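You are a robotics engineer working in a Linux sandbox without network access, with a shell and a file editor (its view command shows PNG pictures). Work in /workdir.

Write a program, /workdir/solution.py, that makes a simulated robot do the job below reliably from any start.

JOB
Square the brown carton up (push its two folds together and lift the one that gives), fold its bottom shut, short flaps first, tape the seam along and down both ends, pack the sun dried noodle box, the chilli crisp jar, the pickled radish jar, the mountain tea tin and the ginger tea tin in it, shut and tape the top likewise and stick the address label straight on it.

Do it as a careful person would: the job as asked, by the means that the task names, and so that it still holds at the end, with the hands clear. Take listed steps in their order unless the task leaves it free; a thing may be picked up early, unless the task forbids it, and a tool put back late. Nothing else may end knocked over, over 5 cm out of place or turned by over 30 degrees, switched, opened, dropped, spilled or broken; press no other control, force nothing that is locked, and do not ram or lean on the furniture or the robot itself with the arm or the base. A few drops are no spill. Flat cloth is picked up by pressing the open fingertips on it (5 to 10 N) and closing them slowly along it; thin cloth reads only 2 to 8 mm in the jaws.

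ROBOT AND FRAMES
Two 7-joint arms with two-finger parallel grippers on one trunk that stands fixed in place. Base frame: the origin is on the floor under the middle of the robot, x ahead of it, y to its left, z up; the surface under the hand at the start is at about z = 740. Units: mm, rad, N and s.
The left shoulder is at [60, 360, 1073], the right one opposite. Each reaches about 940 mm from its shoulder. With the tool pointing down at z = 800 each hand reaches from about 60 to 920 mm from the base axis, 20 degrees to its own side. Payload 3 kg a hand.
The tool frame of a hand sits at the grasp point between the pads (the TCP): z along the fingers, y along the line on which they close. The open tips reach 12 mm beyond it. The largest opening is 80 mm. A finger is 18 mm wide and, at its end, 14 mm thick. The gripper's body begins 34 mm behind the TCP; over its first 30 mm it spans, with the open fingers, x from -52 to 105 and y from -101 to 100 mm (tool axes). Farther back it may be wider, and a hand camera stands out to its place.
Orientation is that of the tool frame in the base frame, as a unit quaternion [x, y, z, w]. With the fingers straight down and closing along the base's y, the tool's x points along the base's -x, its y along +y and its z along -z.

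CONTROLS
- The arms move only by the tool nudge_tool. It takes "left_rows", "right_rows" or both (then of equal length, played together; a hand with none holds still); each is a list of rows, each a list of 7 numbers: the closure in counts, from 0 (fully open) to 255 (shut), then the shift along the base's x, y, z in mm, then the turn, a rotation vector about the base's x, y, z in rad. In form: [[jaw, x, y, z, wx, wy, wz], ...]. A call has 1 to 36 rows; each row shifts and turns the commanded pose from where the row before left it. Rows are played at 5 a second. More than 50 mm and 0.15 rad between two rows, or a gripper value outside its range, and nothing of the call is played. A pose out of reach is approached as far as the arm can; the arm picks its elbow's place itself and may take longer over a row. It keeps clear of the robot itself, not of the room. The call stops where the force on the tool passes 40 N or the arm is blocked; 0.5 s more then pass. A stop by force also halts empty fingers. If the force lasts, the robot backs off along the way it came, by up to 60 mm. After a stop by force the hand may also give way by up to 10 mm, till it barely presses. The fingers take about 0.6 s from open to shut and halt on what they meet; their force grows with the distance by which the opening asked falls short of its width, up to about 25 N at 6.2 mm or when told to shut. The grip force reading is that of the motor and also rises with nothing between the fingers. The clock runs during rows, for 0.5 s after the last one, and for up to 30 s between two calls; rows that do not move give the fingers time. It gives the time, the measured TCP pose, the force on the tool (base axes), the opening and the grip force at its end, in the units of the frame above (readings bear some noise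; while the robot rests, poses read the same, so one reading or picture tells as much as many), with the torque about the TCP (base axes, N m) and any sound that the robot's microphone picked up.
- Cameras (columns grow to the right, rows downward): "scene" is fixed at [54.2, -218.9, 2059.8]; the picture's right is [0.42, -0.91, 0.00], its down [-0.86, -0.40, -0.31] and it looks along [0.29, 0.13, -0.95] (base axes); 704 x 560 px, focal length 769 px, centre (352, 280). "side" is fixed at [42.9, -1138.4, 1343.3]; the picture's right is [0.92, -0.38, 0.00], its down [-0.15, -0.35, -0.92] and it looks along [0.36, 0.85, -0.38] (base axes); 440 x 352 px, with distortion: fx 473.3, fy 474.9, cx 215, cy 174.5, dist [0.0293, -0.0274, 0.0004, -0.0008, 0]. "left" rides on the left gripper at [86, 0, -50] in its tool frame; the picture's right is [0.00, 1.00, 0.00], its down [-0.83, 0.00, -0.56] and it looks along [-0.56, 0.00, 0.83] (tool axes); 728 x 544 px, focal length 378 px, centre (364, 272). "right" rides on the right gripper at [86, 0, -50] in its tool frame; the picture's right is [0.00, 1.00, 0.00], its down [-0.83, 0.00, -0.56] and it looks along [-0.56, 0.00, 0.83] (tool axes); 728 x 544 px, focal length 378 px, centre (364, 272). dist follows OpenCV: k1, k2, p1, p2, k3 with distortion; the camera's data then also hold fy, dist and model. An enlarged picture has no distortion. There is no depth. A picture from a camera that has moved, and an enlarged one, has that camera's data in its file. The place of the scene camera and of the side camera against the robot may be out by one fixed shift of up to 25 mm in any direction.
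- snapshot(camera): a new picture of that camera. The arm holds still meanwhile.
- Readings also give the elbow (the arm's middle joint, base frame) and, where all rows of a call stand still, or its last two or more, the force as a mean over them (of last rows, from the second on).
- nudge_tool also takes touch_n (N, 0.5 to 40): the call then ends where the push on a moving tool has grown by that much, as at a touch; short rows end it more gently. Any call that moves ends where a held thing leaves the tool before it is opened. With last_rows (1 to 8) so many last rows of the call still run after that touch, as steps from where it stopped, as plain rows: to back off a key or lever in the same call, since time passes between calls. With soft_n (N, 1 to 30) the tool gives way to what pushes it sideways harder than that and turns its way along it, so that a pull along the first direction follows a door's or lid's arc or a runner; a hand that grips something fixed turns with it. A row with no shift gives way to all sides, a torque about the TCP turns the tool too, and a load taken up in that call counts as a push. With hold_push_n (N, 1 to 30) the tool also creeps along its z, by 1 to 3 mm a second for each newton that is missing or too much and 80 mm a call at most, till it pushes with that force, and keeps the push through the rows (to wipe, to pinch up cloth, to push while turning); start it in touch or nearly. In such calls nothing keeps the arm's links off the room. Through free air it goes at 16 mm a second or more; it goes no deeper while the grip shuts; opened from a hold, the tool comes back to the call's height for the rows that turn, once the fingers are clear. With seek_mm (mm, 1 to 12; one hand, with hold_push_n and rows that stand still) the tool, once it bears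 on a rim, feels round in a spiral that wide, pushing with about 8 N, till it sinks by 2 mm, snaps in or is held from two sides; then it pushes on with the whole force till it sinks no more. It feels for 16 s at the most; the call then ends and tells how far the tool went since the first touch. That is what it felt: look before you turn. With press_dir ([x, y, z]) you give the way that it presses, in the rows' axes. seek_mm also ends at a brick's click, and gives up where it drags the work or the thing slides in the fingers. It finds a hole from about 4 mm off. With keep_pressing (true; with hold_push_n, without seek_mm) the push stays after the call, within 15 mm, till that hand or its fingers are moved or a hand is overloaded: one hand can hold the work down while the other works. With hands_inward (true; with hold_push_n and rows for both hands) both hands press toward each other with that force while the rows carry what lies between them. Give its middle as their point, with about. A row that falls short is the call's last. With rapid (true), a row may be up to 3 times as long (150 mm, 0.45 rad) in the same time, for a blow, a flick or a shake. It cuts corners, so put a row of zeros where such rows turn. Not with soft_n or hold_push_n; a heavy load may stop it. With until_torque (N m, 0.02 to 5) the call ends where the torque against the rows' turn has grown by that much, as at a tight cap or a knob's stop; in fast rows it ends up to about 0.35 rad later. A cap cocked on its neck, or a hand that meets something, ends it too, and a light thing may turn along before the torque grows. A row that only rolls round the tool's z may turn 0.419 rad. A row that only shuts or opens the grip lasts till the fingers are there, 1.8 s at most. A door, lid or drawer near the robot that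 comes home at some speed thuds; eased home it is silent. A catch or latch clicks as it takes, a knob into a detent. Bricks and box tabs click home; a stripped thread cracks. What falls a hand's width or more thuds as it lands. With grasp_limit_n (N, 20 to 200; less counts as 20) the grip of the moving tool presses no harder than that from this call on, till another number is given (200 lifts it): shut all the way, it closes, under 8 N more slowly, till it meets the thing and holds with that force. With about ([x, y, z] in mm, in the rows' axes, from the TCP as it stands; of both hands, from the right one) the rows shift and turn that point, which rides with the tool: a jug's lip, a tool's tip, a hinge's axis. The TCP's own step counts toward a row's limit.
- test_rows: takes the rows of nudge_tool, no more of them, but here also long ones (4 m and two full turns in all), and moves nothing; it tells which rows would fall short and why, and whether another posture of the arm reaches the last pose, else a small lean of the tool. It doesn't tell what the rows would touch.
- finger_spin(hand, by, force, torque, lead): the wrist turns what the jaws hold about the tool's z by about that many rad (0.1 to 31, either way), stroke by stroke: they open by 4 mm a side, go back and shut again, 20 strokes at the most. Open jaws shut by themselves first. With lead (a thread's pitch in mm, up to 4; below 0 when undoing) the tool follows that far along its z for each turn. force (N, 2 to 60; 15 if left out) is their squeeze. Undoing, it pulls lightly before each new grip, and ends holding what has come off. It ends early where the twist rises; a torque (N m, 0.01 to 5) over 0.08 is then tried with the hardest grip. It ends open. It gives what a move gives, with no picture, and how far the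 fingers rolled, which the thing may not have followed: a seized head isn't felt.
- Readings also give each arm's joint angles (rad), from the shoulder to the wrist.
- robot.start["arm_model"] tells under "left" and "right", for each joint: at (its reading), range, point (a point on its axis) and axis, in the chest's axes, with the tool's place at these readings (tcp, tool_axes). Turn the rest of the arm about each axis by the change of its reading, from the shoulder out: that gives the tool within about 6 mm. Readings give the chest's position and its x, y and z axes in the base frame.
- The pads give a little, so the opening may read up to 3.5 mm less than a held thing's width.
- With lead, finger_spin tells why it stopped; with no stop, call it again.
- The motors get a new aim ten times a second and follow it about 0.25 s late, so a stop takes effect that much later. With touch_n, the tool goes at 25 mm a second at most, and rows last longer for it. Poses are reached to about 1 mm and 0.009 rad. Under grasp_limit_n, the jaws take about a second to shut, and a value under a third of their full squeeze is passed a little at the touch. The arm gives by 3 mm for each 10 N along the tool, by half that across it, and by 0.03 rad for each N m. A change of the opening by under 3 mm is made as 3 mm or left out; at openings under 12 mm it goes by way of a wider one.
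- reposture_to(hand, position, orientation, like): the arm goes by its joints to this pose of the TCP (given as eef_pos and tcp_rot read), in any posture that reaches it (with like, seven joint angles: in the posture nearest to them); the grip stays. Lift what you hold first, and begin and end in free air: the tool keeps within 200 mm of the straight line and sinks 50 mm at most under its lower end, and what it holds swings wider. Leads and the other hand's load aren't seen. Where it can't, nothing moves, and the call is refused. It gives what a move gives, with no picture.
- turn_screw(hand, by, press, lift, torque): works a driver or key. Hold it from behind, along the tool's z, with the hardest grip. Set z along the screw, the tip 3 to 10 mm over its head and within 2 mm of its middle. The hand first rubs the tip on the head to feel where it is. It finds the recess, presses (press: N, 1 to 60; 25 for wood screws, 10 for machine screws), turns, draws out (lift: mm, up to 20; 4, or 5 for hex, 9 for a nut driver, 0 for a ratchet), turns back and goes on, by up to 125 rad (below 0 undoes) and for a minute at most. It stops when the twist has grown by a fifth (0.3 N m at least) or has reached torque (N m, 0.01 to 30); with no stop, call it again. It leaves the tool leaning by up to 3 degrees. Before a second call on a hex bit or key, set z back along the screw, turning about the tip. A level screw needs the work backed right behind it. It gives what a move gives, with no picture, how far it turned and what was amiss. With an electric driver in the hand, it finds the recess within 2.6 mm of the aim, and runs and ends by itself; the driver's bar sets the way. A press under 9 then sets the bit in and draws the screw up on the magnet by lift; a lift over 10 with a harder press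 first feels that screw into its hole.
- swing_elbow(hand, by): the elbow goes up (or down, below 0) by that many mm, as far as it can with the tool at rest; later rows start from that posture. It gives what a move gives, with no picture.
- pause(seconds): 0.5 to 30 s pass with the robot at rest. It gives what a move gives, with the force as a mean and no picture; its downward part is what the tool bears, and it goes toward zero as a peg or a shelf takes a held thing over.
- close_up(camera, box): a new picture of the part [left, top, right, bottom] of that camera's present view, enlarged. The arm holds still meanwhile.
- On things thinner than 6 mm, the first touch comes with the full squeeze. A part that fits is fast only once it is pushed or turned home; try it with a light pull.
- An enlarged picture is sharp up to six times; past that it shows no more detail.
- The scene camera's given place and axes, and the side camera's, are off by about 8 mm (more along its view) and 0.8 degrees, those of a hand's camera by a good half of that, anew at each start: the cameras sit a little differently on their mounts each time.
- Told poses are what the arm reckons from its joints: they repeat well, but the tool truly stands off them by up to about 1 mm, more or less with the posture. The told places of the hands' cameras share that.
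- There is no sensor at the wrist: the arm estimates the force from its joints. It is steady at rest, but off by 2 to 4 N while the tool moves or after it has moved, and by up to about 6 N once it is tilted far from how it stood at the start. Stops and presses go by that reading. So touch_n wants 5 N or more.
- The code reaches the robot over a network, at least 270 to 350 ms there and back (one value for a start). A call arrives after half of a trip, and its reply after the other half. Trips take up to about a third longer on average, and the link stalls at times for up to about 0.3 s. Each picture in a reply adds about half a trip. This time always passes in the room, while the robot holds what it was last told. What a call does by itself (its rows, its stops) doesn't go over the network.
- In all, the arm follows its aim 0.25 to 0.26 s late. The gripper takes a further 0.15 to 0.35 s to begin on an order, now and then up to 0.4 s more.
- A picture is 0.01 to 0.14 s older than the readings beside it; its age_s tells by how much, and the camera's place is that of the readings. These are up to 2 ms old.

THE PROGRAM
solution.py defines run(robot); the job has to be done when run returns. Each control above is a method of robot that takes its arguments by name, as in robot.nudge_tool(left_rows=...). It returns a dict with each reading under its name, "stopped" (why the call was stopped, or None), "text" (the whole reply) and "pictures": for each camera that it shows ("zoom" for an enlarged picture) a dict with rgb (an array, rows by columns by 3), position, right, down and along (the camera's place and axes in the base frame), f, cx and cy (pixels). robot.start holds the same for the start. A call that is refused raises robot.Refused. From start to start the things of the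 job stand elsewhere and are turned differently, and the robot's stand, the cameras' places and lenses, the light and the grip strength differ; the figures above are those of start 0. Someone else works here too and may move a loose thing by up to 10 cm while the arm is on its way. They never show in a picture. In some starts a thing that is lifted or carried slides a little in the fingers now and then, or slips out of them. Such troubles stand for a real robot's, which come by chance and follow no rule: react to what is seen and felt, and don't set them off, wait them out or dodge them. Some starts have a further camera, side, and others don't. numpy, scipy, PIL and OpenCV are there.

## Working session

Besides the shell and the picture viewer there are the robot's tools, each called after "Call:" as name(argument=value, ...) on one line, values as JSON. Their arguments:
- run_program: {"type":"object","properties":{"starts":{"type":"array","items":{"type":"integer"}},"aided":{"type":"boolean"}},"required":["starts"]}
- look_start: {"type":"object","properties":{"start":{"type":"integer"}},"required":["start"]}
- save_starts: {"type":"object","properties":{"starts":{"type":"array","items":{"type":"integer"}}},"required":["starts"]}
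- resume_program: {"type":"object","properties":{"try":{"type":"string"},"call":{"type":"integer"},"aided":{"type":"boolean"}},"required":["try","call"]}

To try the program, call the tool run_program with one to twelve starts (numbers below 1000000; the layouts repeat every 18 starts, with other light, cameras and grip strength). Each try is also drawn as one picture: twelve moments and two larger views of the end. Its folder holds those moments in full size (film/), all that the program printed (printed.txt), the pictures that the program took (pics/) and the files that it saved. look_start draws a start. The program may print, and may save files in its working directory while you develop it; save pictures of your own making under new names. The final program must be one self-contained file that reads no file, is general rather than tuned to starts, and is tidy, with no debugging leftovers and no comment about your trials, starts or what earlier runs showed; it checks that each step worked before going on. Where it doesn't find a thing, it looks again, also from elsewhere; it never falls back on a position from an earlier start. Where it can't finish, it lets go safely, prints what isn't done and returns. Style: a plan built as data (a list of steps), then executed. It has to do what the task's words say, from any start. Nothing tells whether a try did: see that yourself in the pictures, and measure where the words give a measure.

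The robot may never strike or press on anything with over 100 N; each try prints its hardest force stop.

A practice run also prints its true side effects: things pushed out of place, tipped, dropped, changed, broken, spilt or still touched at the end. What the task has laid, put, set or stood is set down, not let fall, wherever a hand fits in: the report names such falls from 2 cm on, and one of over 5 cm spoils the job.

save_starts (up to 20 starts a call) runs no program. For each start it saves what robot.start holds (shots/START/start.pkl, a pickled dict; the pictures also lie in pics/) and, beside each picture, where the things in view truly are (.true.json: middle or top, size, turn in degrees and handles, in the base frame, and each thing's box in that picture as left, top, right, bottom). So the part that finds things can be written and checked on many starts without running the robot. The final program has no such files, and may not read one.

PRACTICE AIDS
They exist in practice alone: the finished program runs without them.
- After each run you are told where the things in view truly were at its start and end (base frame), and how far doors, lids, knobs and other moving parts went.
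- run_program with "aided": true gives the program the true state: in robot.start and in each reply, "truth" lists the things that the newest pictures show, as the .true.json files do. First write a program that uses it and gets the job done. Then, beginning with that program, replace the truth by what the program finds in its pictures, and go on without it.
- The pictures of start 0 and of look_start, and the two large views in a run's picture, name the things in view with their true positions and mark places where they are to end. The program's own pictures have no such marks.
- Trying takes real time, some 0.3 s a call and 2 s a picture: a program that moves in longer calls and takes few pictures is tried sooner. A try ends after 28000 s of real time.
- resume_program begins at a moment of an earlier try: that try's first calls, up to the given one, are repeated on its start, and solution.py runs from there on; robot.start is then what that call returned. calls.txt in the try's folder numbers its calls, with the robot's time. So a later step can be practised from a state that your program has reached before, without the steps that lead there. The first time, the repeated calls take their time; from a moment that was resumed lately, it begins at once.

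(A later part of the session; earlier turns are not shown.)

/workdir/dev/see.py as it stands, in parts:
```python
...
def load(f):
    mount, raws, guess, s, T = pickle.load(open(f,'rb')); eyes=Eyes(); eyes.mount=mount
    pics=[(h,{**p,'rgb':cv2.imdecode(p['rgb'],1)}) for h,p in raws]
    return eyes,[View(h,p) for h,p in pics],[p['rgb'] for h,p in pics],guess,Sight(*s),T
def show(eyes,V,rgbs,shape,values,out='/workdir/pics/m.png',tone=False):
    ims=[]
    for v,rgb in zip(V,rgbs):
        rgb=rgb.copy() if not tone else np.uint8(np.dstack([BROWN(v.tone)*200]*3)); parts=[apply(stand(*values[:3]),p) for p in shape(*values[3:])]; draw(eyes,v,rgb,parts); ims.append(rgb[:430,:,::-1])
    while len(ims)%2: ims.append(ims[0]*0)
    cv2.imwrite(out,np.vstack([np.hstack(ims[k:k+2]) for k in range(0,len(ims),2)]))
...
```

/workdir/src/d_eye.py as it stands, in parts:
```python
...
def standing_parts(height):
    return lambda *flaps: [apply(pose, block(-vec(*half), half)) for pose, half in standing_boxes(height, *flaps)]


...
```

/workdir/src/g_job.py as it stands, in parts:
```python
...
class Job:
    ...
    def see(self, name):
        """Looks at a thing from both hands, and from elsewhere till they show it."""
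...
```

View /workdir/runs/113_start73/film.png

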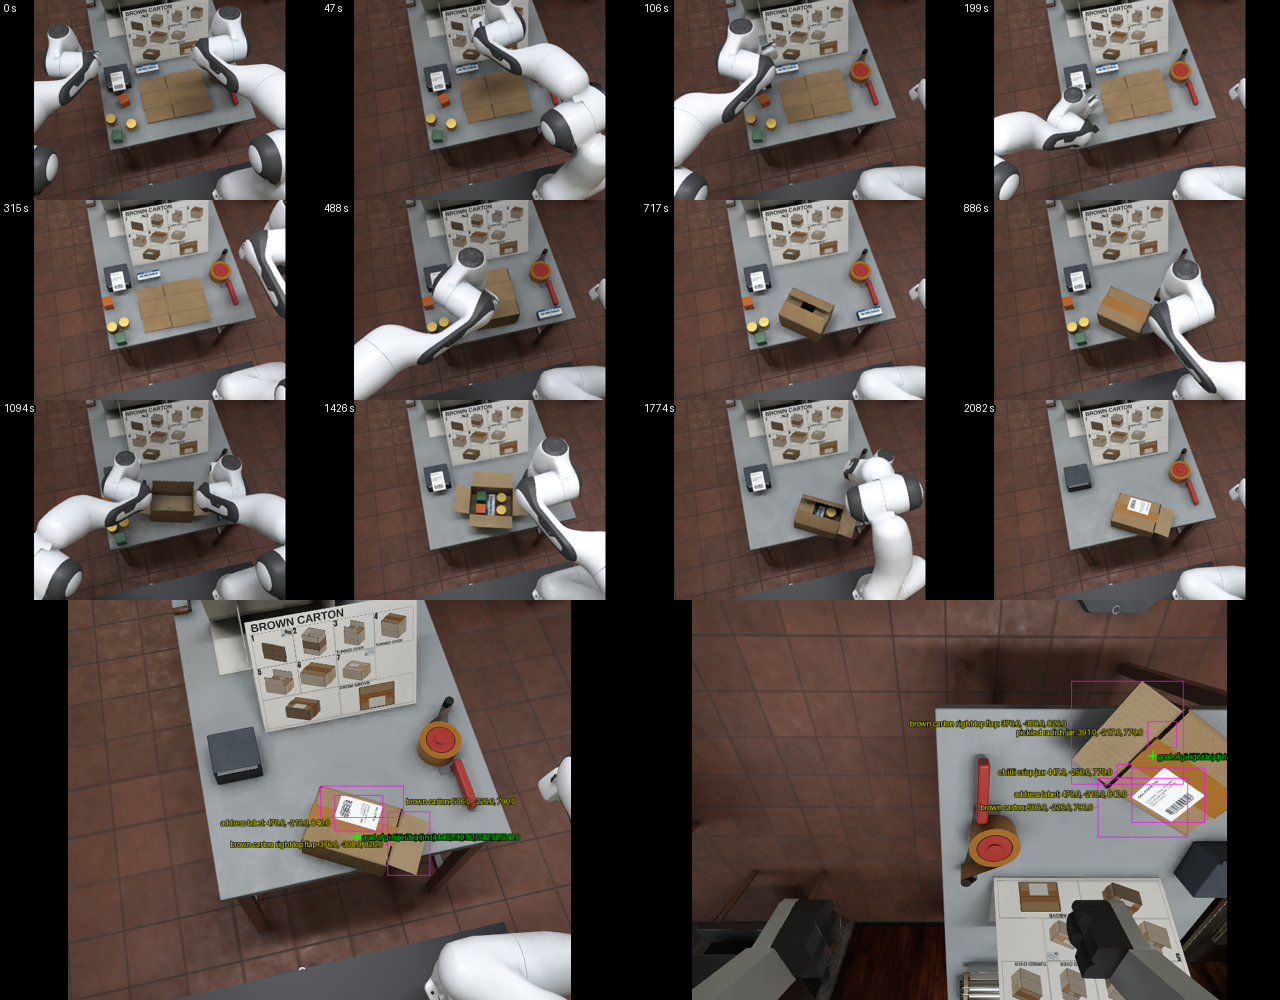

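View /workdir/runs/113_start76/film.png

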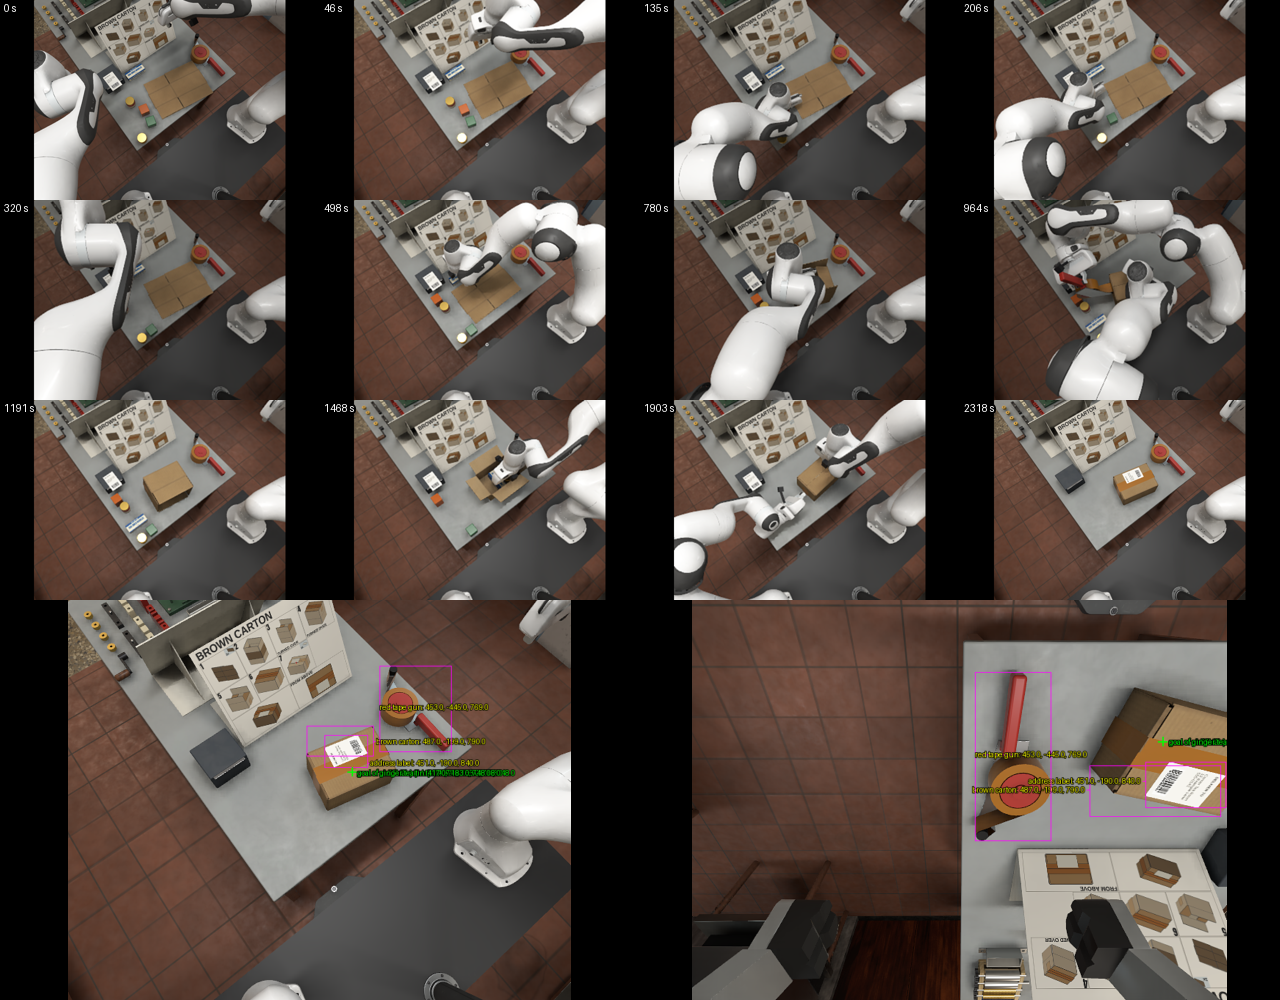

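```bash
cd /workdir && sed -n '/== 18/,/== 20/p' runs/113_start73/log.txt | tail -62 | cut -c1-330; grep -n carton runs/113_start73/log.txt | tail -6 | cut -c1-330
```

```text
651 l [584 118 798] F[-1  0  0] w60
652 l [584 118 798] F[-1  0  0] w47
653 l [584 118 801] F[-1  0 -2] w47
654 l [583 118 933] F[-1  0 -1] w47
655 l [ 489 -122  933] F[0 1 0] w47
656 l [ 488 -127  822] F[0 0 0] w47
657 l [ 487 -127  806] F[1 1 2] w47
658 l [ 487 -127  806] F[1 0 1] w52
659 l [ 488 -128  866] F[1 0 1] w52
660 l [ 487 -127  936] F[ 1  0 -1] w80
661 l [ 487 -127 1090] F[ 0  0 -1] w80
662 l [ 405  -64 1136] F[0 0 1] w80 [ 0.8 -0.   0.1  1.9  0.   1.2  0. ]
663 l [ 405  -65 1136] F[-1  0  0] w80
665 l [ 365  509 1181] F[-2  0  1] w80 [-0.  -0.7 -0.3  2.4 -0.2  1.4 -0.3]
666 l [ 311  549 1170] F[1 0 0] w80 [-0.1 -0.9 -0.4  2.5 -0.3  1.5 -0.3]
667 r [ 405 -302 1137] F[ 1 -1  0] w80 [ 0.  -0.7  0.1  2.5  0.1  1.3 -0.8]
668 r [ 404 -301 1137] F[ 1 -1  0] w80
669 track: ginger tin (unseen) off 24 261 18
669 carton [ 504.3 -183.1  -15.7] -> [ 504.8 -180.5  -15.9   74.    72.8   71.2   69. ] s0.87 true [ 504. -181.  790.] -16.0 {'back bottom': 90, 'back top': -68, 'back': 90, 'front top': -68, 'left bottom': 90, 'left top': -73, 'left': 90, 'right bottom': 90, 'right top': -73, 'right': 90}
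   packed ginger tin 1.0
670 SNAP 
== 19 fold the short top flaps (call 670)
671 r [ 310 -551 1170] F[ 1 -1 -1] w80 [-0.2 -0.9 -0.4  2.5 -0.3  1.5 -0.4]
672 l [ 572  135 1134] F[ 0  0 -1] w80 [ 0.4 -0.  -0.   1.9  0.   1.2 -1.1]
673 l [ 555   -6 1090] F[ 2  0 -1] w80 [ 0.5  0.2  0.1  1.8  0.1  1.1 -1.3]
674 r [ 444 -382 1104] F[0 0 0] w80 [-0.  -0.5 -0.1  2.5  0.   1.1 -1.2]
675 r [ 454 -355 1090] F[ 0 -2 -1] w80 [ 0.1 -0.5 -0.1  2.5  0.1  1.1 -1.3]
677 l [ 554   -6 1090] F[1 0 0] w80 | r [ 456 -354 1089] F[ 0 -2 -1] w80
678 l [554  -6 896] F[1 1 1] w0 | r [ 456 -353  896] F[ 1 -2  0] w0
679 l [555  -7 837] F[ 1 -1  0] w0 | r [ 455 -354  836] F[ 1 -1  1] w0
680 l [ 516 -142  838] F[1 2 4] w0 | r [ 494 -218  837] F[0 0 0] w0
682 l [ 516 -140  978] F[ 0  1 -1] w0 | r [ 494 -220  977] F[ 1 -1 -2] w0
683 l [ 516 -140 1091] F[1 2 0] w0
684 r [ 495 -220 1089] F[ 1  0 -1] w0
685 r [ 349 -517 1165] F[1 0 0] w0 [-0.1 -0.8 -0.3  2.5 -0.2  1.4 -0.5]
686 r [ 310 -550 1169] F[1 0 0] w0 [-0.2 -0.9 -0.4  2.5 -0.3  1.5 -0.4]
687 l [ 394 -141 1200] F[1 3 0] w0 [-0.2 -0.2  1.1  1.9  0.5  1.  -0.3]
688 l [ 360 -139 1090] F[0 1 0] w0 [-0.6 -0.5  1.5  2.1  0.7  1.   0.2]
689 r [ 500 -467 1080] F[ 1 -2  0] w0 [-0.5 -0.1  0.4  2.2 -0.4  1.4 -1.2]
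690 r [ 621 -253 1019] F[ 1 -2 -1] w0 [-0.9  0.5  1.3  1.9 -0.5  1.3 -2. ]
691 r [ 650 -222 1090] F[ 1 -1 -2] w0 [-1.1  0.8  1.5  1.8 -0.6  1.3 -2.3]
693 l [ 359 -140 1090] F[0 1 0] w0 | r [ 650 -222 1090] F[ 1 -1 -1] w0
694 l [ 360 -140  904] F[0 1 2] w0 | r [ 650 -222  904] F[ 0  0 -1] w0
695 l [ 359 -140  844] F[-3  1  3] w0 | r [ 649 -222  844] F[ 1 -2  0] w0
696 l [ 424 -155  908] F[-2 -1  0] w0 | r [ 585 -207  908] F[ 1  0 -1] w0
698 l [ 392 -149 1008] F[0 2 0] w0 | r [ 616 -213 1008] F[ 0 -2 -2] w0
699 l [ 392 -149 1090] F[1 0 2] w0
700 r [ 616 -213 1091] F[ 0  0 -1] w0
701 r [ 487 -450  899] F[ 0 -2  0] w0 [-0.9  0.4  0.8  2.1 -0.5  1.4 -1.8]
702 r [ 268 -627  944] F[ 0 -3 -2] w0 [-0.7  0.1  0.1  2.4 -0.5  1.5 -1.4]
703 r [ 312 -576 1125] F[-1 -2 -1] w0 [-0.3 -0.6 -0.2  2.5 -0.3  1.5 -0.6]
704 r [ 310 -549 1170] F[ 1 -2 -1] w0 [-0.2 -0.9 -0.3  2.5 -0.3  1.5 -0.4]
705 l [ 369 -105 1215] F[0 1 1] w0 [ 0.1 -0.3  0.8  2.   0.4  1.1  0.1]
706 l [ 405  -62 1137] F[0 0 0] w0 [ 0.8 -0.   0.1  2.   0.   1.2  0. ]
707 l [ 406  -63 1137] F[-1  0  0] w80
709 l [ 363  510 1181] F[-1 -1  0] w80 [-0.  -0.8 -0.3  2.4 -0.2  1.4 -0.3]
710 l [ 311  550 1170] F[ 1  0 -1] w80 [-0.1 -0.9 -0.4  2.5 -0.3  1.5 -0.4]
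711 r [ 405 -300 1136] F[ 0 -1 -1] w0 [ 0.  -0.7  0.1  2.5  0.1  1.3 -0.8]
712 r [ 405 -299 1136] F[ 1  0 -1] w80
713 carton [ 504.8 -180.5  -15.9] -> [ 504.  -188.3  -16.6  -62.   -62.    15.6   19.6] s0.67 true [ 503.5 -186.   790. ] -17.0 {'back bottom': 90, 'back top': -20, 'back': 90, 'front top': -19, 'left bottom': 90, 'left top': 48, 'left': 90, 'right bottom': 90, 'right top': -73, 'right': 90}
714 SNAP 
== 20 fold the long top flaps (call 714)
679:713 carton [ 504.8 -180.5  -15.9] -> [ 504.  -188.3  -16.6  -62.   -62.    15.6   19.6] s0.67 true [ 503.5 -186.   790. ] -17.0 {'back bottom': 90, 'back top': -20, 'back': 90, 'front top': -19, 'left bottom': 90, 'left top': 48, 'left': 90, 'right bottom': 90, 'right top': -73, 'right': 90}
723:760 carton [ 504.  -188.3  -16.6] -> [ 509.5 -182.1  -17.1  -87.   -87.   -38.   -44.7] s0.54 true [ 508.5 -180.   790. ] -17.0 {'back bottom': 90, 'back top': 34, 'back': 89, 'front top': 36, 'left bottom': 90, 'left top': 86, 'left': 91, 'right bottom': 90, 'right top': -91, 'right': 91}
746:784 carton [ 440. -210.  -30.] -> [ 434.6 -204.1  -30.3  -86.8  -87.   -37.1  -44.5] s0.63 true [ 435. -203.  790.] -30.0 {'back bottom': 90, 'back top': 33, 'back': 89, 'front top': 36, 'left top': 86, 'left': 91, 'right bottom': 90, 'right top': -99, 'right': 91}
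812:857 carton [ 434.6 -204.1  -30.3] -> [ 442.  -192.5  -30.   -89.8  -90.   -90.2  -89.7] s0.70 true [ 443. -192.  790.] -30.0 {'back bottom': 90, 'back top': 90, 'back': 90, 'front top': 90, 'left top': 90, 'left': 90, 'right bottom': 90, 'right top': -103, 'right': 90}
862:906 carton [ 442.  -192.5  -30. ] -> [ 443.2 -190.4  -30.   -89.9  -90.   -90.3  -89.7] s0.68 true [ 444. -190.  790.] -30.0 {'back bottom': 90, 'back top': 90, 'back': 90, 'front top': 90, 'left bottom': 90, 'left top': 90, 'left': 90, 'right bottom': 90, 'right top': -103, 'right': 90}
887:931 carton [ 443.2 -190.4  -30. ] -> [ 443.5 -190.2  -30.   -89.8  -90.   -90.2  -89.8] s0.68 true [ 444. -190.  790.] -30.0 {'back bottom': 90, 'back top': 90, 'back': 90, 'front top': 90, 'left top': 90, 'left': 90, 'right bottom': 90, 'right top': -103, 'right': 90}
```

```bash
cd /workdir && sed -n '/== 19/,$p' runs/113_start78/log.txt | head -128 | grep -v "^[0-9]* [lr] \[ *3[01][0-9] *-*5[0-9][0-9] 11" | cut -c1-300
```

```text
== 19 fold the short top flaps (call 694)
696 l [ 448  297 1213] F[0 0 1] w80 [-0.5 -0.7  0.5  2.3  0.2  1.3 -0.8]
697 l [ 424  -26 1090] F[-1  0  0] w80 [-0.7 -0.5  1.3  2.1  0.6  1.2 -1.2]
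698 r [ 390 -450 1129] F[ 0  0 -1] w80 [-0.2 -0.7 -0.1  2.6 -0.   1.3 -1.2]
699 r [ 419 -388 1090] F[ 0  0 -2] w80 [-0.2 -0.6  0.1  2.6  0.1  1.2 -1.7]
701 l [ 425  -26 1090] F[-2 -2  1] w80 | r [ 419 -388 1090] F[ 0  1 -2] w80
702 l [425 -26 892] F[-2  0  3] w0 | r [ 418 -388  891] F[0 2 0] w0
703 l [425 -26 831] F[-2  0  3] w0 | r [ 419 -388  831] F[ 0  1 -1] w0
704 l [ 423 -165  836] F[-3  1  2] w0 | r [ 421 -248  837] F[0 2 6] w0
706 l [ 424 -164  978] F[-2  1  0] w0 | r [ 421 -249  978] F[-1  0 -3] w0
707 l [ 423 -164 1044] F[-2  1  2] w0 left hand out of reach, approached as far as the arm can: row 2 (row 2: the arm would meet the other arm; short by 9.0 mm and 0.0 rad)
could not fold the short top flaps: out of reach
   at {'l': ([423.0, -164.0, 1044.0], 0.0), 'r': ([421.0, -249.0, 978.0], 0.0)}
708 SNAP 
709 r [ 420 -249 1090] F[-1  1 -1] w0
710 r [ 427 -401  946] F[ 0  1 -3] w0 [ 1.5  0.4 -1.8  2.5  0.8  1.4 -1.5]
711 r [ 430 -501  976] F[-1  0 -3] w0 [ 0.6 -0.1 -1.3  2.4  0.7  1.3 -0.9]
712 r [ 401 -604 1094] F[ 1  1 -4] w0 [ 0.  -0.4 -0.9  2.4  0.6  1.3 -0.6]
714 l [524  58 965] F[-2 -2  0] w0 [-1.5 -0.4  2.   2.1  0.3  0.9 -0.8]
715 l [ 536  270 1070] F[ 0 -3 -1] w0 [-1.  -0.5  1.2  2.3  0.   1.1 -0.6]
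716 l [ 437  434 1197] F[ 1 -3  0] w0 [-0.6 -0.7  0.4  2.4 -0.1  1.3 -0.5]
718 l [ 437   87 1166] F[-1  1  0] w0 [ 0.7 -0.3 -0.   2.2 -0.1  1.3  0. ]
719 l [ 322  -89 1136] F[-1  2  0] w0 [ 1.  -0.1  0.1  2.   0.   1.2  0.2]
720 l [ 323  -88 1137] F[ 0 -1  1] w80
722 l [ 387  473 1182] F[-1 -1  0] w80 [ 0.  -0.7 -0.3  2.4 -0.2  1.4 -0.3]
724 r [ 323 -325 1136] F[-1  2 -2] w0 [ 0.  -1.   0.1  2.7  0.1  1.4 -0.8]
725 r [ 323 -325 1136] F[ 0  2 -2] w80
726 carton [ 421.9 -206.9   -0.9] -> [ 422.6 -191.9   -1.2   78.9   95.8   71.1   68.1] s0.68 true [ 421.  -190.5  790. ] -1.0 {'back bottom': 90, 'back top': -67, 'back': 90, 'front top': -67, 'left bottom': 90, 'left top': -77, 'left': 90, 'right bottom': 90, 'right top': 53, 'right': 90}
728 l [ 449  297 1218] F[-1  0 -1] w80 [-0.5 -0.7  0.5  2.3  0.2  1.3 -0.8]
729 l [ 426  -31 1090] F[-2  2  1] w80 [-0.7 -0.5  1.4  2.1  0.6  1.2 -1.2]
730 r [ 406 -404 1115] F[ 0  0 -2] w80 [ 0.  -0.7 -0.2  2.6 -0.1  1.2 -1.2]
731 r [ 419 -353 1090] F[-1  2 -2] w80 [ 0.1 -0.6 -0.1  2.6  0.   1.1 -1.5]
733 l [ 426  -31 1090] F[-3  0  2] w80 | r [ 419 -353 1090] F[-1  2 -2] w80
734 l [426 -31 871] F[-2  1  2] w0 | r [ 420 -353  872] F[ 0  1 -2] w0
735 l [426 -30 812] F[-2  1  5] w0 | r [ 419 -353  811] F[ 0  1 -2] w0
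736 l [ 423 -150  837] F[-3  0  3] w0 | r [ 422 -233  836] F[0 0 0] w0
738 l [ 423 -148  978] F[-2  2  1] w0 | r [ 422 -235  978] F[ 0  1 -3] w0
739 l [ 422 -149 1090] F[-4  1  1] w0
740 r [ 421 -235 1090] F[ 0  1 -2] w0
741 r [ 363 -376  870] F[-1  2 -1] w0 [-1.6  0.5  1.4  2.6 -0.4  1.2 -0.7]
742 r [ 260 -583  900] F[ 0  2 -1] w0 [-1.2  0.1  0.6  2.5 -0.4  1.5 -0.5]
745 l [ 359 -171 1074] F[-1  1  1] w0 [-0.8 -0.3  1.8  2.   0.6  0.9 -0.2]
746 l [ 292 -186 1083] F[-2  1  1] w0 [-0.5 -0.4  1.6  2.1  0.6  0.9  0.6]
747 l [ 272 -189 1090] F[-1  1  0] w0 [-0.4 -0.4  1.5  2.1  0.6  0.9  0.8]
748 r [ 450 -483 1086] F[ 1  1 -2] w0 [-0.5 -0.3  0.4  2.3 -0.3  1.4 -1.2]
749 r [ 535 -306  975] F[ 0  1 -2] w0 [-1.   0.2  1.2  2.2 -0.3  1.3 -2. ]
750 r [ 573 -195 1090] F[ 1  1 -2] w0 [-1.2  0.6  1.7  2.  -0.4  1.2 -2.5]
752 l [ 272 -189 1090] F[-1  0  1] w0 | r [ 573 -195 1090] F[ 0  0 -1] w0
753 l [ 272 -188  903] F[-2  0  2] w0 | r [ 573 -195  903] F[ 1  1 -1] w0
754 l [ 272 -189  843] F[-4  1  4] w0 | r [ 575 -196  843] F[ 4 -1  1] w0
755 l [ 338 -187  908] F[-5  2  0] w0 | r [ 508 -196  907] F[ 2  1 -2] w0
757 l [ 305 -190 1007] F[-2  1  0] w0 | r [ 540 -194 1007] F[-1  1 -2] w0
758 l [ 306 -190 1091] F[-1  2  0] w0
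759 r [ 541 -194 1090] F[ 2  0 -3] w0
760 r [ 491 -371  974] F[ 0  1 -1] w0 [-0.8  0.1  0.9  2.2 -0.3  1.3 -1.7]
761 r [ 397 -512 1128] F[ 1  2 -2] w0 [-0.4 -0.5  0.2  2.4 -0.3  1.4 -0.9]
763 l [ 298 -124 1187] F[-2  0  0] w0 [ 0.3 -0.3  0.7  2.1  0.2  1.1  0.4]
764 l [ 323  -74 1136] F[-1  1  3] w0 [ 0.9 -0.2  0.1  2.1  0.   1.2  0.1]
765 l [ 323  -74 1137] F[-2  0  2] w80
767 l [ 386  472 1181] F[0 0 1] w80 [ 0.  -0.7 -0.3  2.4 -0.2  1.4 -0.3]
769 r [ 324 -310 1136] F[ 0  0 -3] w0 [ 0.  -1.   0.1  2.7  0.1  1.4 -0.8]
770 r [ 323 -311 1137] F[ 0  1 -3] w80
771 carton [ 422.6 -191.9   -1.2] -> [ 422.5 -189.2   -2.4  -62.   -62.    18.3    5.5] s0.60 true [ 421.5 -190.5  790. ] -2.0 {'back bottom': 90, 'back top': -18, 'back': 90, 'front top': -21, 'left bottom': 90, 'left top': -77, 'left': 90, 'right bottom': 90, 'right top': 53, 'right': 90}
772 SNAP 
== 20 fold the long top flaps (call 772)
773 r [ 372 -231 1109] F[ 0  0 -2] w80 [ 0.2 -0.7  0.1  2.6  0.1  1.2  0.1]
774 r [ 385 -188 1090] F[1 0 0] w80 [ 0.3 -0.6  0.1  2.6  0.1  1.1  0.5]
775 r [ 384 -187 1090] F[1 0 0] w80
776 r [ 384 -187  906] F[ 0  1 -2] w80
777 r [ 384 -187  846] F[-1  1  0] w80
778 l [ 440  321 1146] F[-3  2  1] w80 [ 0.1 -0.5 -0.2  2.4  0.5  1.4  0.2]
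779 l [ 503   95 1127] F[-2  2  2] w80 [ 0.3 -0.1 -0.1  2.3  1.3  1.4  0.7]
780 l [ 518  -32 1090] F[-4  3  2] w80 [0.4 0.1 0.  2.2 1.9 1.3 1. ]
782 l [ 518  -32 1090] F[-4  3  3] w80
783 l [518 -32 889] F[-2  1  5] w60
784 l [ 515 -101  888] F[-1  2  2] w60
785 l [ 515 -101  888] F[-1  3  3] w0
could not fold the long top flaps: the jaws do not hold what they should
   at {'l': ([515.0, -101.0, 888.0], 0.0), 'r': ([385.0, -187.0, 846.0], 80.1)}
786 SNAP 
787 r [ 384 -188 1090] F[ 1  1 -2] w80
789 l [ 515 -102 1090] F[-2  0  2] w0
790 l [ 509  129 1148] F[-4  2  3] w0 [ 0.3 -0.2 -0.1  2.3  1.1  1.3  0.5]
791 l [ 421  391 1161] F[-2  1  2] w0 [ 0.  -0.6 -0.2  2.4  0.3  1.4 -0. ]
793 l [ 431  100 1164] F[-1  0  0] w0 [ 0.6 -0.3 -0.   2.2 -0.   1.3  0. ]
794 l [ 323  -71 1136] F[-1  0  1] w0 [ 0.9 -0.2  0.1  2.1  0.   1.2  0.1]
795 l [ 323  -70 1137] F[0 2 1] w80
797 l [ 385  473 1181] F[ 0 -1  1] w80 [ 0.  -0.7 -0.3  2.4 -0.2  1.4 -0.3]
799 r [ 324 -307 1136] F[ 1  2 -1] w80 [ 0.  -1.   0.1  2.7  0.1  1.4 -0.8]
800 r [ 323 -308 1137] F[ 1  2 -2] w80
801 carton [ 422.5 -189.2   -2.4] -> [ 416.6 -166.2   -4.9  -62.   -62.    19.1   -7.4] s0.35 true [ 412.  -221.5  790. ] -4.0 {'back bottom': 90, 'back top': -18, 'back': 90, 'front top': -21, 'left bottom': 90, 'left top': -76, 'left': 90, 'right bottom': 90, 'right top': 53, 'right': 90}
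803 l [ 423  105 1198] F[-2  0  0] w80 [ 0.7 -0.4 -0.   2.1 -0.1  1.4  0.4]
804 l [ 258 -111 1179] F[-2 -1  1] w80 [ 1.1 -0.2  0.   2.   0.   1.3  0.7]
805 l [ 256 -113 1177] F[-1  0  1] w80
807 l [ 427  388 1196] F[-2  0  1] w80 [ 0.2 -0.6 -0.2  2.3 -0.2  1.4 -0. ]
809 r [ 257 -266 1178] F[ 0  1 -2] w80 [-0.  -1.2  0.3  2.6  0.2  1.7 -0.3]
810 r [ 257 -266 1178] F[ 0  1 -3] w80
811 carton [ 422.5 -189.2   -2.4] -> [ 415.4 -187.5   -4.6  -62.   -62.    18.4   -0. ] s0.31 true [ 412.  -221.5  790. ] -4.0 {'back bottom': 90, 'back top': -18, 'back': 90, 'front top': -21, 'left bottom': 90, 'left top': -76, 'left': 90, 'right bottom': 90, 'right top': 53, 'right': 90}
813 l [ 420   67 1186] F[-1  0  2] w80 [ 0.7 -0.3 -0.   2.1 -0.   1.3 -0.4]
814 l [ 375  -13 1178] F[-1  1  0] w80 [ 0.8 -0.2  0.1  2.1  0.   1.3 -0.5]
815 l [ 376  -12 1178] F[-1  0  0] w80
817 l [ 334  530 1176] F[-2  0  0] w80 [-0.1 -0.8 -0.3  2.5 -0.2  1.5 -0.4]
819 r [ 375 -378 1178] F[ 0  0 -3] w80 [ 0.  -0.8 -0.1  2.5 -0.   1.4 -1.2]
820 r [ 375 -365 1178] F[ 0  0 -3] w80 [ 0.  -0.8 -0.   2.5 -0.   1.4 -1.3]
821 r [ 375 -365 1177] F[ 0  0 -2] w80
822 carton [ 422.5 -189.2   -2.4] -> [ 415.3 -188.    -4.4  -62.   -62.    18.7   -7.4] s0.29 true [ 412.  -221.5  790. ] -4.0 {'back bottom': 90, 'back top': -18, 'back': 90, 'front top': -21, 'left bottom': 90, 'left top': -76, 'left': 90, 'right bottom': 90, 'right top': 53, 'right': 90}
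could not fold the long top flaps: the carton is not to be seen as it should be
   at {'l': ([311.0, 550.0, 1170.0], 79.8), 'r': ([375.0, -365.0, 1177.0], 80.1)}
823 SNAP 
826 l [ 412   54 1158] F[-2 -2  2] w80 [ 0.7 -0.3  0.   2.2 -0.   1.3  0. ]
```

```bash
cd /workdir && sed -n '/== 8/,$p' runs/113_start83/log.txt | head -100 | grep -v "^[0-9]* [lr] \[ *3[01][0-9] *-*5[0-9][0-9] 11" | cut -c1-300
```

```text
== 8 fold the short bottom flaps (call 276)
278 l [ 512   57 1166] F[0 2 0] w80 [ 0.7 -0.1 -0.   1.9 -0.1  1.3  0.4]
279 l [ 336 -225 1090] F[2 1 1] w80 [ 1.1  0.3  0.1  1.6 -0.   1.2  0.8]
281 l [ 336 -225 1091] F[1 1 1] w80
282 l [ 336 -225  993] F[2 0 1] w0
283 l [ 336 -226  986] F[1 1 3] w0
284 l [ 364 -159  896] F[1 1 6] w0
286 l [ 356 -178 1039] F[ 2 -1  1] w0
287 l [ 356 -178 1090] F[3 2 0] w0
288 l [ 418  -30 1090] F[2 0 2] w0 [ 0.9 -0.1 -0.   2.1 -0.   1.1  0.4]
290 l [ 418  -30 1090] F[2 0 2] w0
291 l [419 -31 993] F[0 0 1] w0
292 l [419 -31 986] F[0 0 6] w0
293 l [390 -98 896] F[ 2 -1  5] w0
295 l [ 398  -78 1038] F[1 0 0] w0
296 l [ 399  -78 1090] F[ 1  1 -1] w0
297 l [ 303  -20 1136] F[2 1 0] w0 [ 0.9 -0.3  0.1  2.3  0.   1.2  0.1]
298 l [ 305  -20 1137] F[ 1 -1  0] w80
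300 l [ 377  471 1175] F[1 2 2] w80 [ 0.  -0.8 -0.3  2.5 -0.2  1.4 -0.3]
302 r [ 304 -257 1136] F[ 0 -1  1] w80 [-0.1 -1.   0.3  2.7  0.3  1.5 -0.8]
303 r [ 304 -257 1136] F[ 0 -1  0] w80
304 carton [ 403.3 -138.4  -22.8] -> [ 404.9 -136.1  -22.9  -62.   -62.1   -3.4    1. ] s0.60 true [ 401.  -135.5  859. ] -23.0 {'back bottom': -1, 'back': 91, 'front bottom': 0, 'front top': 1, 'left bottom': 65, 'left': 89, 'right bottom': 66, 'right top': 0, 'right': 89}
== 9 fold the long bottom flaps (call 304)
305 r [ 344 -200 1125] F[0 0 1] w80 [ 0.2 -0.8  0.2  2.6  0.2  1.3  0.1]
306 r [ 370 -121 1090] F[ 0 -1  1] w80 [ 0.5 -0.5  0.1  2.5  0.1  1.1  1. ]
307 r [ 370 -121 1090] F[ 0 -1  1] w80
308 r [ 370 -121  975] F[1 1 0] w80
309 r [ 369 -121  916] F[-2 -2  4] w80
310 l [ 470  281 1136] F[-1  2  2] w80 [ 0.1 -0.3 -0.2  2.2  0.6  1.5  0.2]
311 l [ 531  -15 1090] F[-3  1  2] w80 [0.3 0.3 0.1 2.  1.5 1.6 0.8]
313 l [ 531  -15 1090] F[-3  1  2] w80
314 l [531 -15 961] F[ 0 -1  2] w60
315 l [504 -78 961] F[0 0 2] w60
316 l [504 -79 961] F[0 0 2] w3
317 l [463 -61 936] F[-1 -1  2] w3
318 r [ 370 -122 1020] F[-3  0  1] w80
319 r [ 412 -205  966] F[1 0 2] w0
320 r [ 413 -205  947] F[ 3 -1  1] w0
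321 l [463 -61 936] F[ 0 -1  2] w12
322 l [489   3 936] F[-1  0 -1] w12
323 r [ 412 -205  927] F[ 1 -2  8] w0
324 l [400  41 961] F[-1  0  1] w60
325 l [373 -24 961] F[ 0 -1  2] w60
326 l [373 -24 962] F[ 1 -2  2] w3
327 l [419 -43 936] F[0 0 4] w3
328 r [ 412 -205 1005] F[ 2 -1  0] w0
329 r [ 386 -204  987] F[-1  0 -1] w80
330 r [ 377 -201  950] F[ 1 -1  3] w50
331 l [418 -43 936] F[0 2 1] w12
332 l [445  22 936] F[-1  0  0] w12
333 r [ 378 -201  922] F[ 1  0 12] w49
335 r [ 377 -201  995] F[ 1 -1  0] w50
336 r [ 377 -201 1091] F[0 0 0] w50
337 l [ 445   22 1091] F[0 1 0] w12
339 l [ 323   -1 1071] F[ 2 -2  0] w12 [ 0.6 -0.1  0.1  2.3  0.8  1.4  0.9]
340 l [ 306  -19 1136] F[ 2 -1  1] w12 [ 0.9 -0.3  0.1  2.3  0.   1.2  0.1]
341 l [ 306  -17 1137] F[ 0 -2  1] w80
343 l [ 356  500 1174] F[ 2 -1  0] w80 [-0.  -0.8 -0.3  2.5 -0.2  1.4 -0.3]
345 r [ 305 -254 1136] F[ 1 -1  0] w50 [-0.1 -1.   0.3  2.7  0.3  1.5 -0.8]
346 r [ 306 -254 1136] F[ 1 -1  0] w80
347 carton [ 404.9 -136.1  -22.9] -> [ 407.9 -134.3  -22.8  -87.   -87.   -51.1  -50.4] s0.49 true [ 405.5 -137.5  859. ] -23.0 {'back bottom': 51, 'back': 90, 'front bottom': 51, 'front top': 1, 'left bottom': 87, 'left': 90, 'right bottom': 87, 'right top': 0, 'right': 90}
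349 l [ 371  132 1224] F[2 1 0] w80 [-0.  -0.7  0.5  2.2  0.2  1.4  0.1]
350 l [ 239  -59 1178] F[2 1 0] w80 [ 0.  -0.6  0.9  2.1  0.5  1.4  0.3]
351 l [ 240  -58 1178] F[2 1 0] w80
353 l [ 388  385 1224] F[0 0 1] w80 [-0.1 -0.8  0.   2.4 -0.   1.5 -0.1]
355 r [ 240 -213 1178] F[0 0 0] w80 [ 0.  -1.2  0.4  2.6  0.4  1.7 -0.2]
356 r [ 240 -214 1178] F[0 0 0] w80
357 carton [ 404.9 -136.1  -22.9] -> [ 407.1 -135.1  -22.9  -87.2  -87.   -50.8  -52.9] s0.47 true [ 405.5 -137.5  859. ] -23.0 {'back bottom': 51, 'back': 90, 'front bottom': 51, 'front top': 1, 'left bottom': 87, 'left': 90, 'right bottom': 87, 'right top': 0, 'right': 90}
359 l [ 379   74 1180] F[1 0 1] w80 [ 0.7 -0.4  0.   2.2  0.   1.3 -0.5]
360 l [ 357   41 1178] F[ 2 -1  0] w80 [ 0.7 -0.4  0.1  2.2  0.   1.3 -0.5]
361 l [ 358   40 1178] F[ 2 -1  0] w80
364 r [ 358 -312 1177] F[ 2 -1  2] w80 [ 0.1 -0.8  0.1  2.5  0.   1.5 -1.2]
365 r [ 358 -312 1178] F[2 0 2] w80
366 carton [ 404.9 -136.1  -22.9] -> [ 407.  -135.   -22.7  -87.2  -87.   -50.7  -53.5] s0.49 true [ 405.5 -137.5  859. ] -23.0 {'back bottom': 51, 'back': 90, 'front bottom': 51, 'front top': 1, 'left bottom': 87, 'left top': 0, 'left': 90, 'right bottom': 87, 'right top': 0, 'right': 90}
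could not fold the long bottom flaps: the carton is not to be seen as it should be
   at {'l': ([310.0, 551.0, 1170.0], 79.7), 'r': ([358.0, -312.0, 1178.0], 79.8)}
367 SNAP 
369 l [ 385   90 1154] F[0 2 1] w80 [ 0.7 -0.4  0.   2.3 -0.   1.3 -0. ]
370 l [ 306  -18 1136] F[2 1 0] w80 [ 0.9 -0.3  0.1  2.3  0.   1.2  0.1]
371 l [ 306  -17 1137] F[1 0 1] w80
373 l [ 356  501 1174] F[1 1 0] w80 [-0.  -0.8 -0.3  2.5 -0.2  1.4 -0.3]
375 r [ 306 -254 1136] F[ 1 -1  1] w80 [-0.1 -1.   0.3  2.7  0.3  1.5 -0.8]
376 r [ 306 -255 1136] F[2 0 1] w80
377 carton [ 404.9 -136.1  -22.9] -> [ 408.  -135.9  -23.   -62.5  -62.5  -51.8  -53.2] s0.43 true [ 405.5 -137.5  859. ] -23.0 {'back bottom': 51, 'back': 90, 'front bottom': 51, 'front top': 1, 'left bottom': 87, 'left': 90, 'right bottom': 87, 'right top': 0, 'right': 90}
379 l [ 372  131 1224] F[1 2 1] w80 [-0.  -0.7  0.5  2.2  0.2  1.5  0.1]
380 l [ 240  -60 1178] F[ 2  1 -1] w80 [ 0.  -0.6  0.9  2.1  0.5  1.4  0.3]
381 l [ 240  -59 1178] F[ 2  1 -1] w80
383 l [ 388  386 1224] F[ 2 -1  0] w80 [-0.1 -0.8  0.   2.4 -0.   1.4 -0.1]
```

```bash
cd /workdir && cat dev/see.py; cat dev/st.py; ls runs/*/see*.pkl | wc -l; ls runs/113_start83/see*
```

```text
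"""see.py FILE SHAPE: redraws a saved fit of the carton"""
exec(open('/workdir/dev/off.py').read())
def load(f):
    mount, raws, guess, s, T = pickle.load(open(f,'rb')); eyes=Eyes(); eyes.mount=mount
    pics=[(h,{**p,'rgb':cv2.imdecode(p['rgb'],1)}) for h,p in raws]
    return eyes,[View(h,p) for h,p in pics],[p['rgb'] for h,p in pics],guess,Sight(*s),T
def show(eyes,V,rgbs,shape,values,out='/workdir/pics/m.png',tone=False):
    ims=[]
    for v,rgb in zip(V,rgbs):
        rgb=rgb.copy() if not tone else np.uint8(np.dstack([BROWN(v.tone)*200]*3)); parts=[apply(stand(*values[:3]),p) for p in shape(*values[3:])]; draw(eyes,v,rgb,parts); ims.append(rgb[:430,:,::-1])
    while len(ims)%2: ims.append(ims[0]*0)
    cv2.imwrite(out,np.vstack([np.hstack(ims[k:k+2]) for k in range(0,len(ims),2)]))
if __name__=='__main__':
    eyes,V,rgbs,guess,s,T=load(sys.argv[1]); shape=eval(sys.argv[2]); s=find_carton(eyes,V,shape,guess,np.r_[30,30,15,[20]*(len(guess)-3)]); print(s)
    show(eyes,V,rgbs,shape,s.values,tone=len(sys.argv)>3)
import sys; A=sys.argv[:]; sys.argv=['x']; __name__='x'
exec(open('/workdir/dev/dry.py').read())
def load(run,start,k):
    global rig
    job=Job(Fake(start%18)); own,mount,things,jaws,loads,n=pickle.load(open(f'/workdir/runs/{run}_start{start}/state{k:02d}.pkl','rb'))
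    vars(job).update(own); job.eyes.mount,job.rig.things,job.rig.jaws,job.rig.loads=mount,things,jaws,loads; rig=job.rig
    return job
277
runs/113_start83/see253.pkl
runs/113_start83/see276.pkl
runs/113_start83/see304.pkl
runs/113_start83/see347.pkl
runs/113_start83/see357.pkl
runs/113_start83/see366.pkl
runs/113_start83/see377.pkl
runs/113_start83/see387.pkl
runs/113_start83/see396.pkl
runs/113_start83/see407.pkl
runs/113_start83/see417.pkl
runs/113_start83/see426.pkl
runs/113_start83/see437.pkl
runs/113_start83/see447.pkl
runs/113_start83/see456.pkl
```

```bash
cd /workdir && cat dev/off.py && cat > /tmp/s1.py <<'E'
__name__='x'
exec(open('/workdir/dev/see.py').read())
eyes,V,rgbs,guess,s,T=load('runs/113_start83/see347.pkl')
shape=standing_parts(119)
show(eyes,V,rgbs,shape,s.values,out='/tmp/a.png'); show(eyes,V,rgbs,shape,s.values,out='/tmp/b.png',tone=True)
cv2.imwrite('pics/m.png',np.vstack([cv2.imread('/tmp/a.png'),cv2.imread('/tmp/b.png')]))
E
python3 /tmp/s1.py
```

```text
"""offline use of the program's parts"""
import glob, pickle, sys
exec(''.join(open(f).read() for f in sorted(glob.glob('/workdir/src/*.py'))))
class Fake:
    Refused = RuntimeError
    def __init__(s, n): s.start = pickle.load(open(f'/workdir/shots/{n}/start.pkl', 'rb'))
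rig = Rig(Fake(11))
def hand_gap(Tl, Tr, load=None, wl=80):
    f = np.array(beads((0,wl/2+7,4),(0,wl/2+13,-26),10,3) + beads((0,-wl/2-7,4),(0,-wl/2-13,-26),10,3))
    a = np.vstack([HAND_BODY, f]); b = HAND_BODY if load is None else np.vstack([HAND_BODY, load])
    return (np.linalg.norm(apply(Tl, a[:, :3])[:, None] - apply(Tr, b[:, :3])[None], axis=-1) - a[:, 3, None] - b[:, 3]).min()
Rig.choose, Rig.prepare, Job.track, find_carton = _choose, _prepare, _track, _find_carton
def why(moves, touching=WORK):
    ways = filled(strokes(moves), 70, 0.3); best = {}
    for hand, stroke in ways.items():
        arm = rig.arms[hand]; paths, sc = rig.postures(hand, stroke); best[hand] = paths; q = paths[0]
        err = np.linalg.norm(arm.forward(q)[0] - np.array(stroke)[:, :3, 3], axis=1)
        free = np.minimum(q - arm.limits[:, 0], arm.limits[:, 1] - q); k = np.unravel_index(free.argmin(), free.shape)
        c, r = rig.outline(hand, q)
        rooms = {n: (round(min(box_distance(b, c, r)[:, :LINK_BEADS].min() for b in B)), round(gap(B, sweep([m._replace(ways={hand: m.ways[hand]}) for m in moves if hand in m.ways], rig.loads)))) for n, B in rig.things.items()}
        print(hand, np.round(sc, 2).tolist(), 'err %.0f at %d/%d' % (err.max(), err.argmax(), len(q)), stroke[err.argmax()][:3, 3], 'limit j%d %.2f at %d' % (k[1] + 1, free.min(), k[0]), 'j4min %.2f j6 %.2f' % (q[:, 3].min(), np.abs(q[:, 5]).min()), {n: v for n, v in rooms.items() if v[0] < 60 or (v[1] < 40 and n not in touching)})
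    if len(best) == 2:
        room = arm_room(rig.outline('left', best['left'][0]), rig.outline('right', best['right'][0])); print('arms', np.round(room, 2).tolist())
def scene11():
    rig.things['leaflet'] = (stand(774,-150,0, 873) @ shift(-48) @ turn(Y, 20), vec(5, 210, 141)); rig.things['feeder'] = (stand(660, 147, 4, 777), vec(60, 60, 38))
import json
def truth(s):
    T={}
    for f in glob.glob(f'/workdir/shots/{s}/pics/*.true.json'):
        for t in json.load(open(f))['things']: T[t['name']]=t
    return T
def data(n):
    """collected views of layout n"""
    D = pickle.load(open(glob.glob(f'/workdir/runs/08[56]_start{18 + n}/data.pkl')[0], 'rb'))
    for v in D['log']: v['pic']['rgb'] = cv2.imdecode(np.frombuffer(v.pop('png'), np.uint8), 1)
    return D
_truth0 = truth
def truth(n):
    return {**_truth0(n), **{k: v for k, v in pickle.load(open(glob.glob(f'/workdir/runs/08[56]_start{18 + n}/data.pkl')[0], 'rb'))['truth'].items() if 'size' in v}}
def views(D, *tags):
    return [View(v['cam'], v['pic']) for v in D['log'] if v['tag'] in tags]
def true_poses(n):
    T=truth(n); P={k.split()[0]: stand(*T[k]['centre'][:2],T[k]['yaw']) for k in T if 'jar' in k or ' tin' in k or 'noodle' in k or 'address' in k}
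    t=T['brown carton']; P['flat']=stand(*t['centre'][:2],t['yaw']+90)@shift(0,-70)
    t=T['red tape gun']; P['gun']=stand(*t['handles'][0][:2], t['yaw']) @ shift(125, 27.3)
    t=T['carton leaflet']; P['leaflet']=stand(*t['centre'][:2],t['yaw']+90)@shift(-96.5)
    P['noodle']=P.pop('sun'); P['radish']=P.pop('pickled'); P['label']=P.pop('address')@turn(Z,90)
    return P
def draw(eyes, view, rgb, parts, colour=(0,255,0)):
    P=[view.project(p, eyes.mount[view.hand]) for p in parts]; w,nn=outline_points(P)
    for u,v in w@np.vstack(P): cv2.circle(rgb,(int(round(u)),int(round(v))),0,colour,-1)
```

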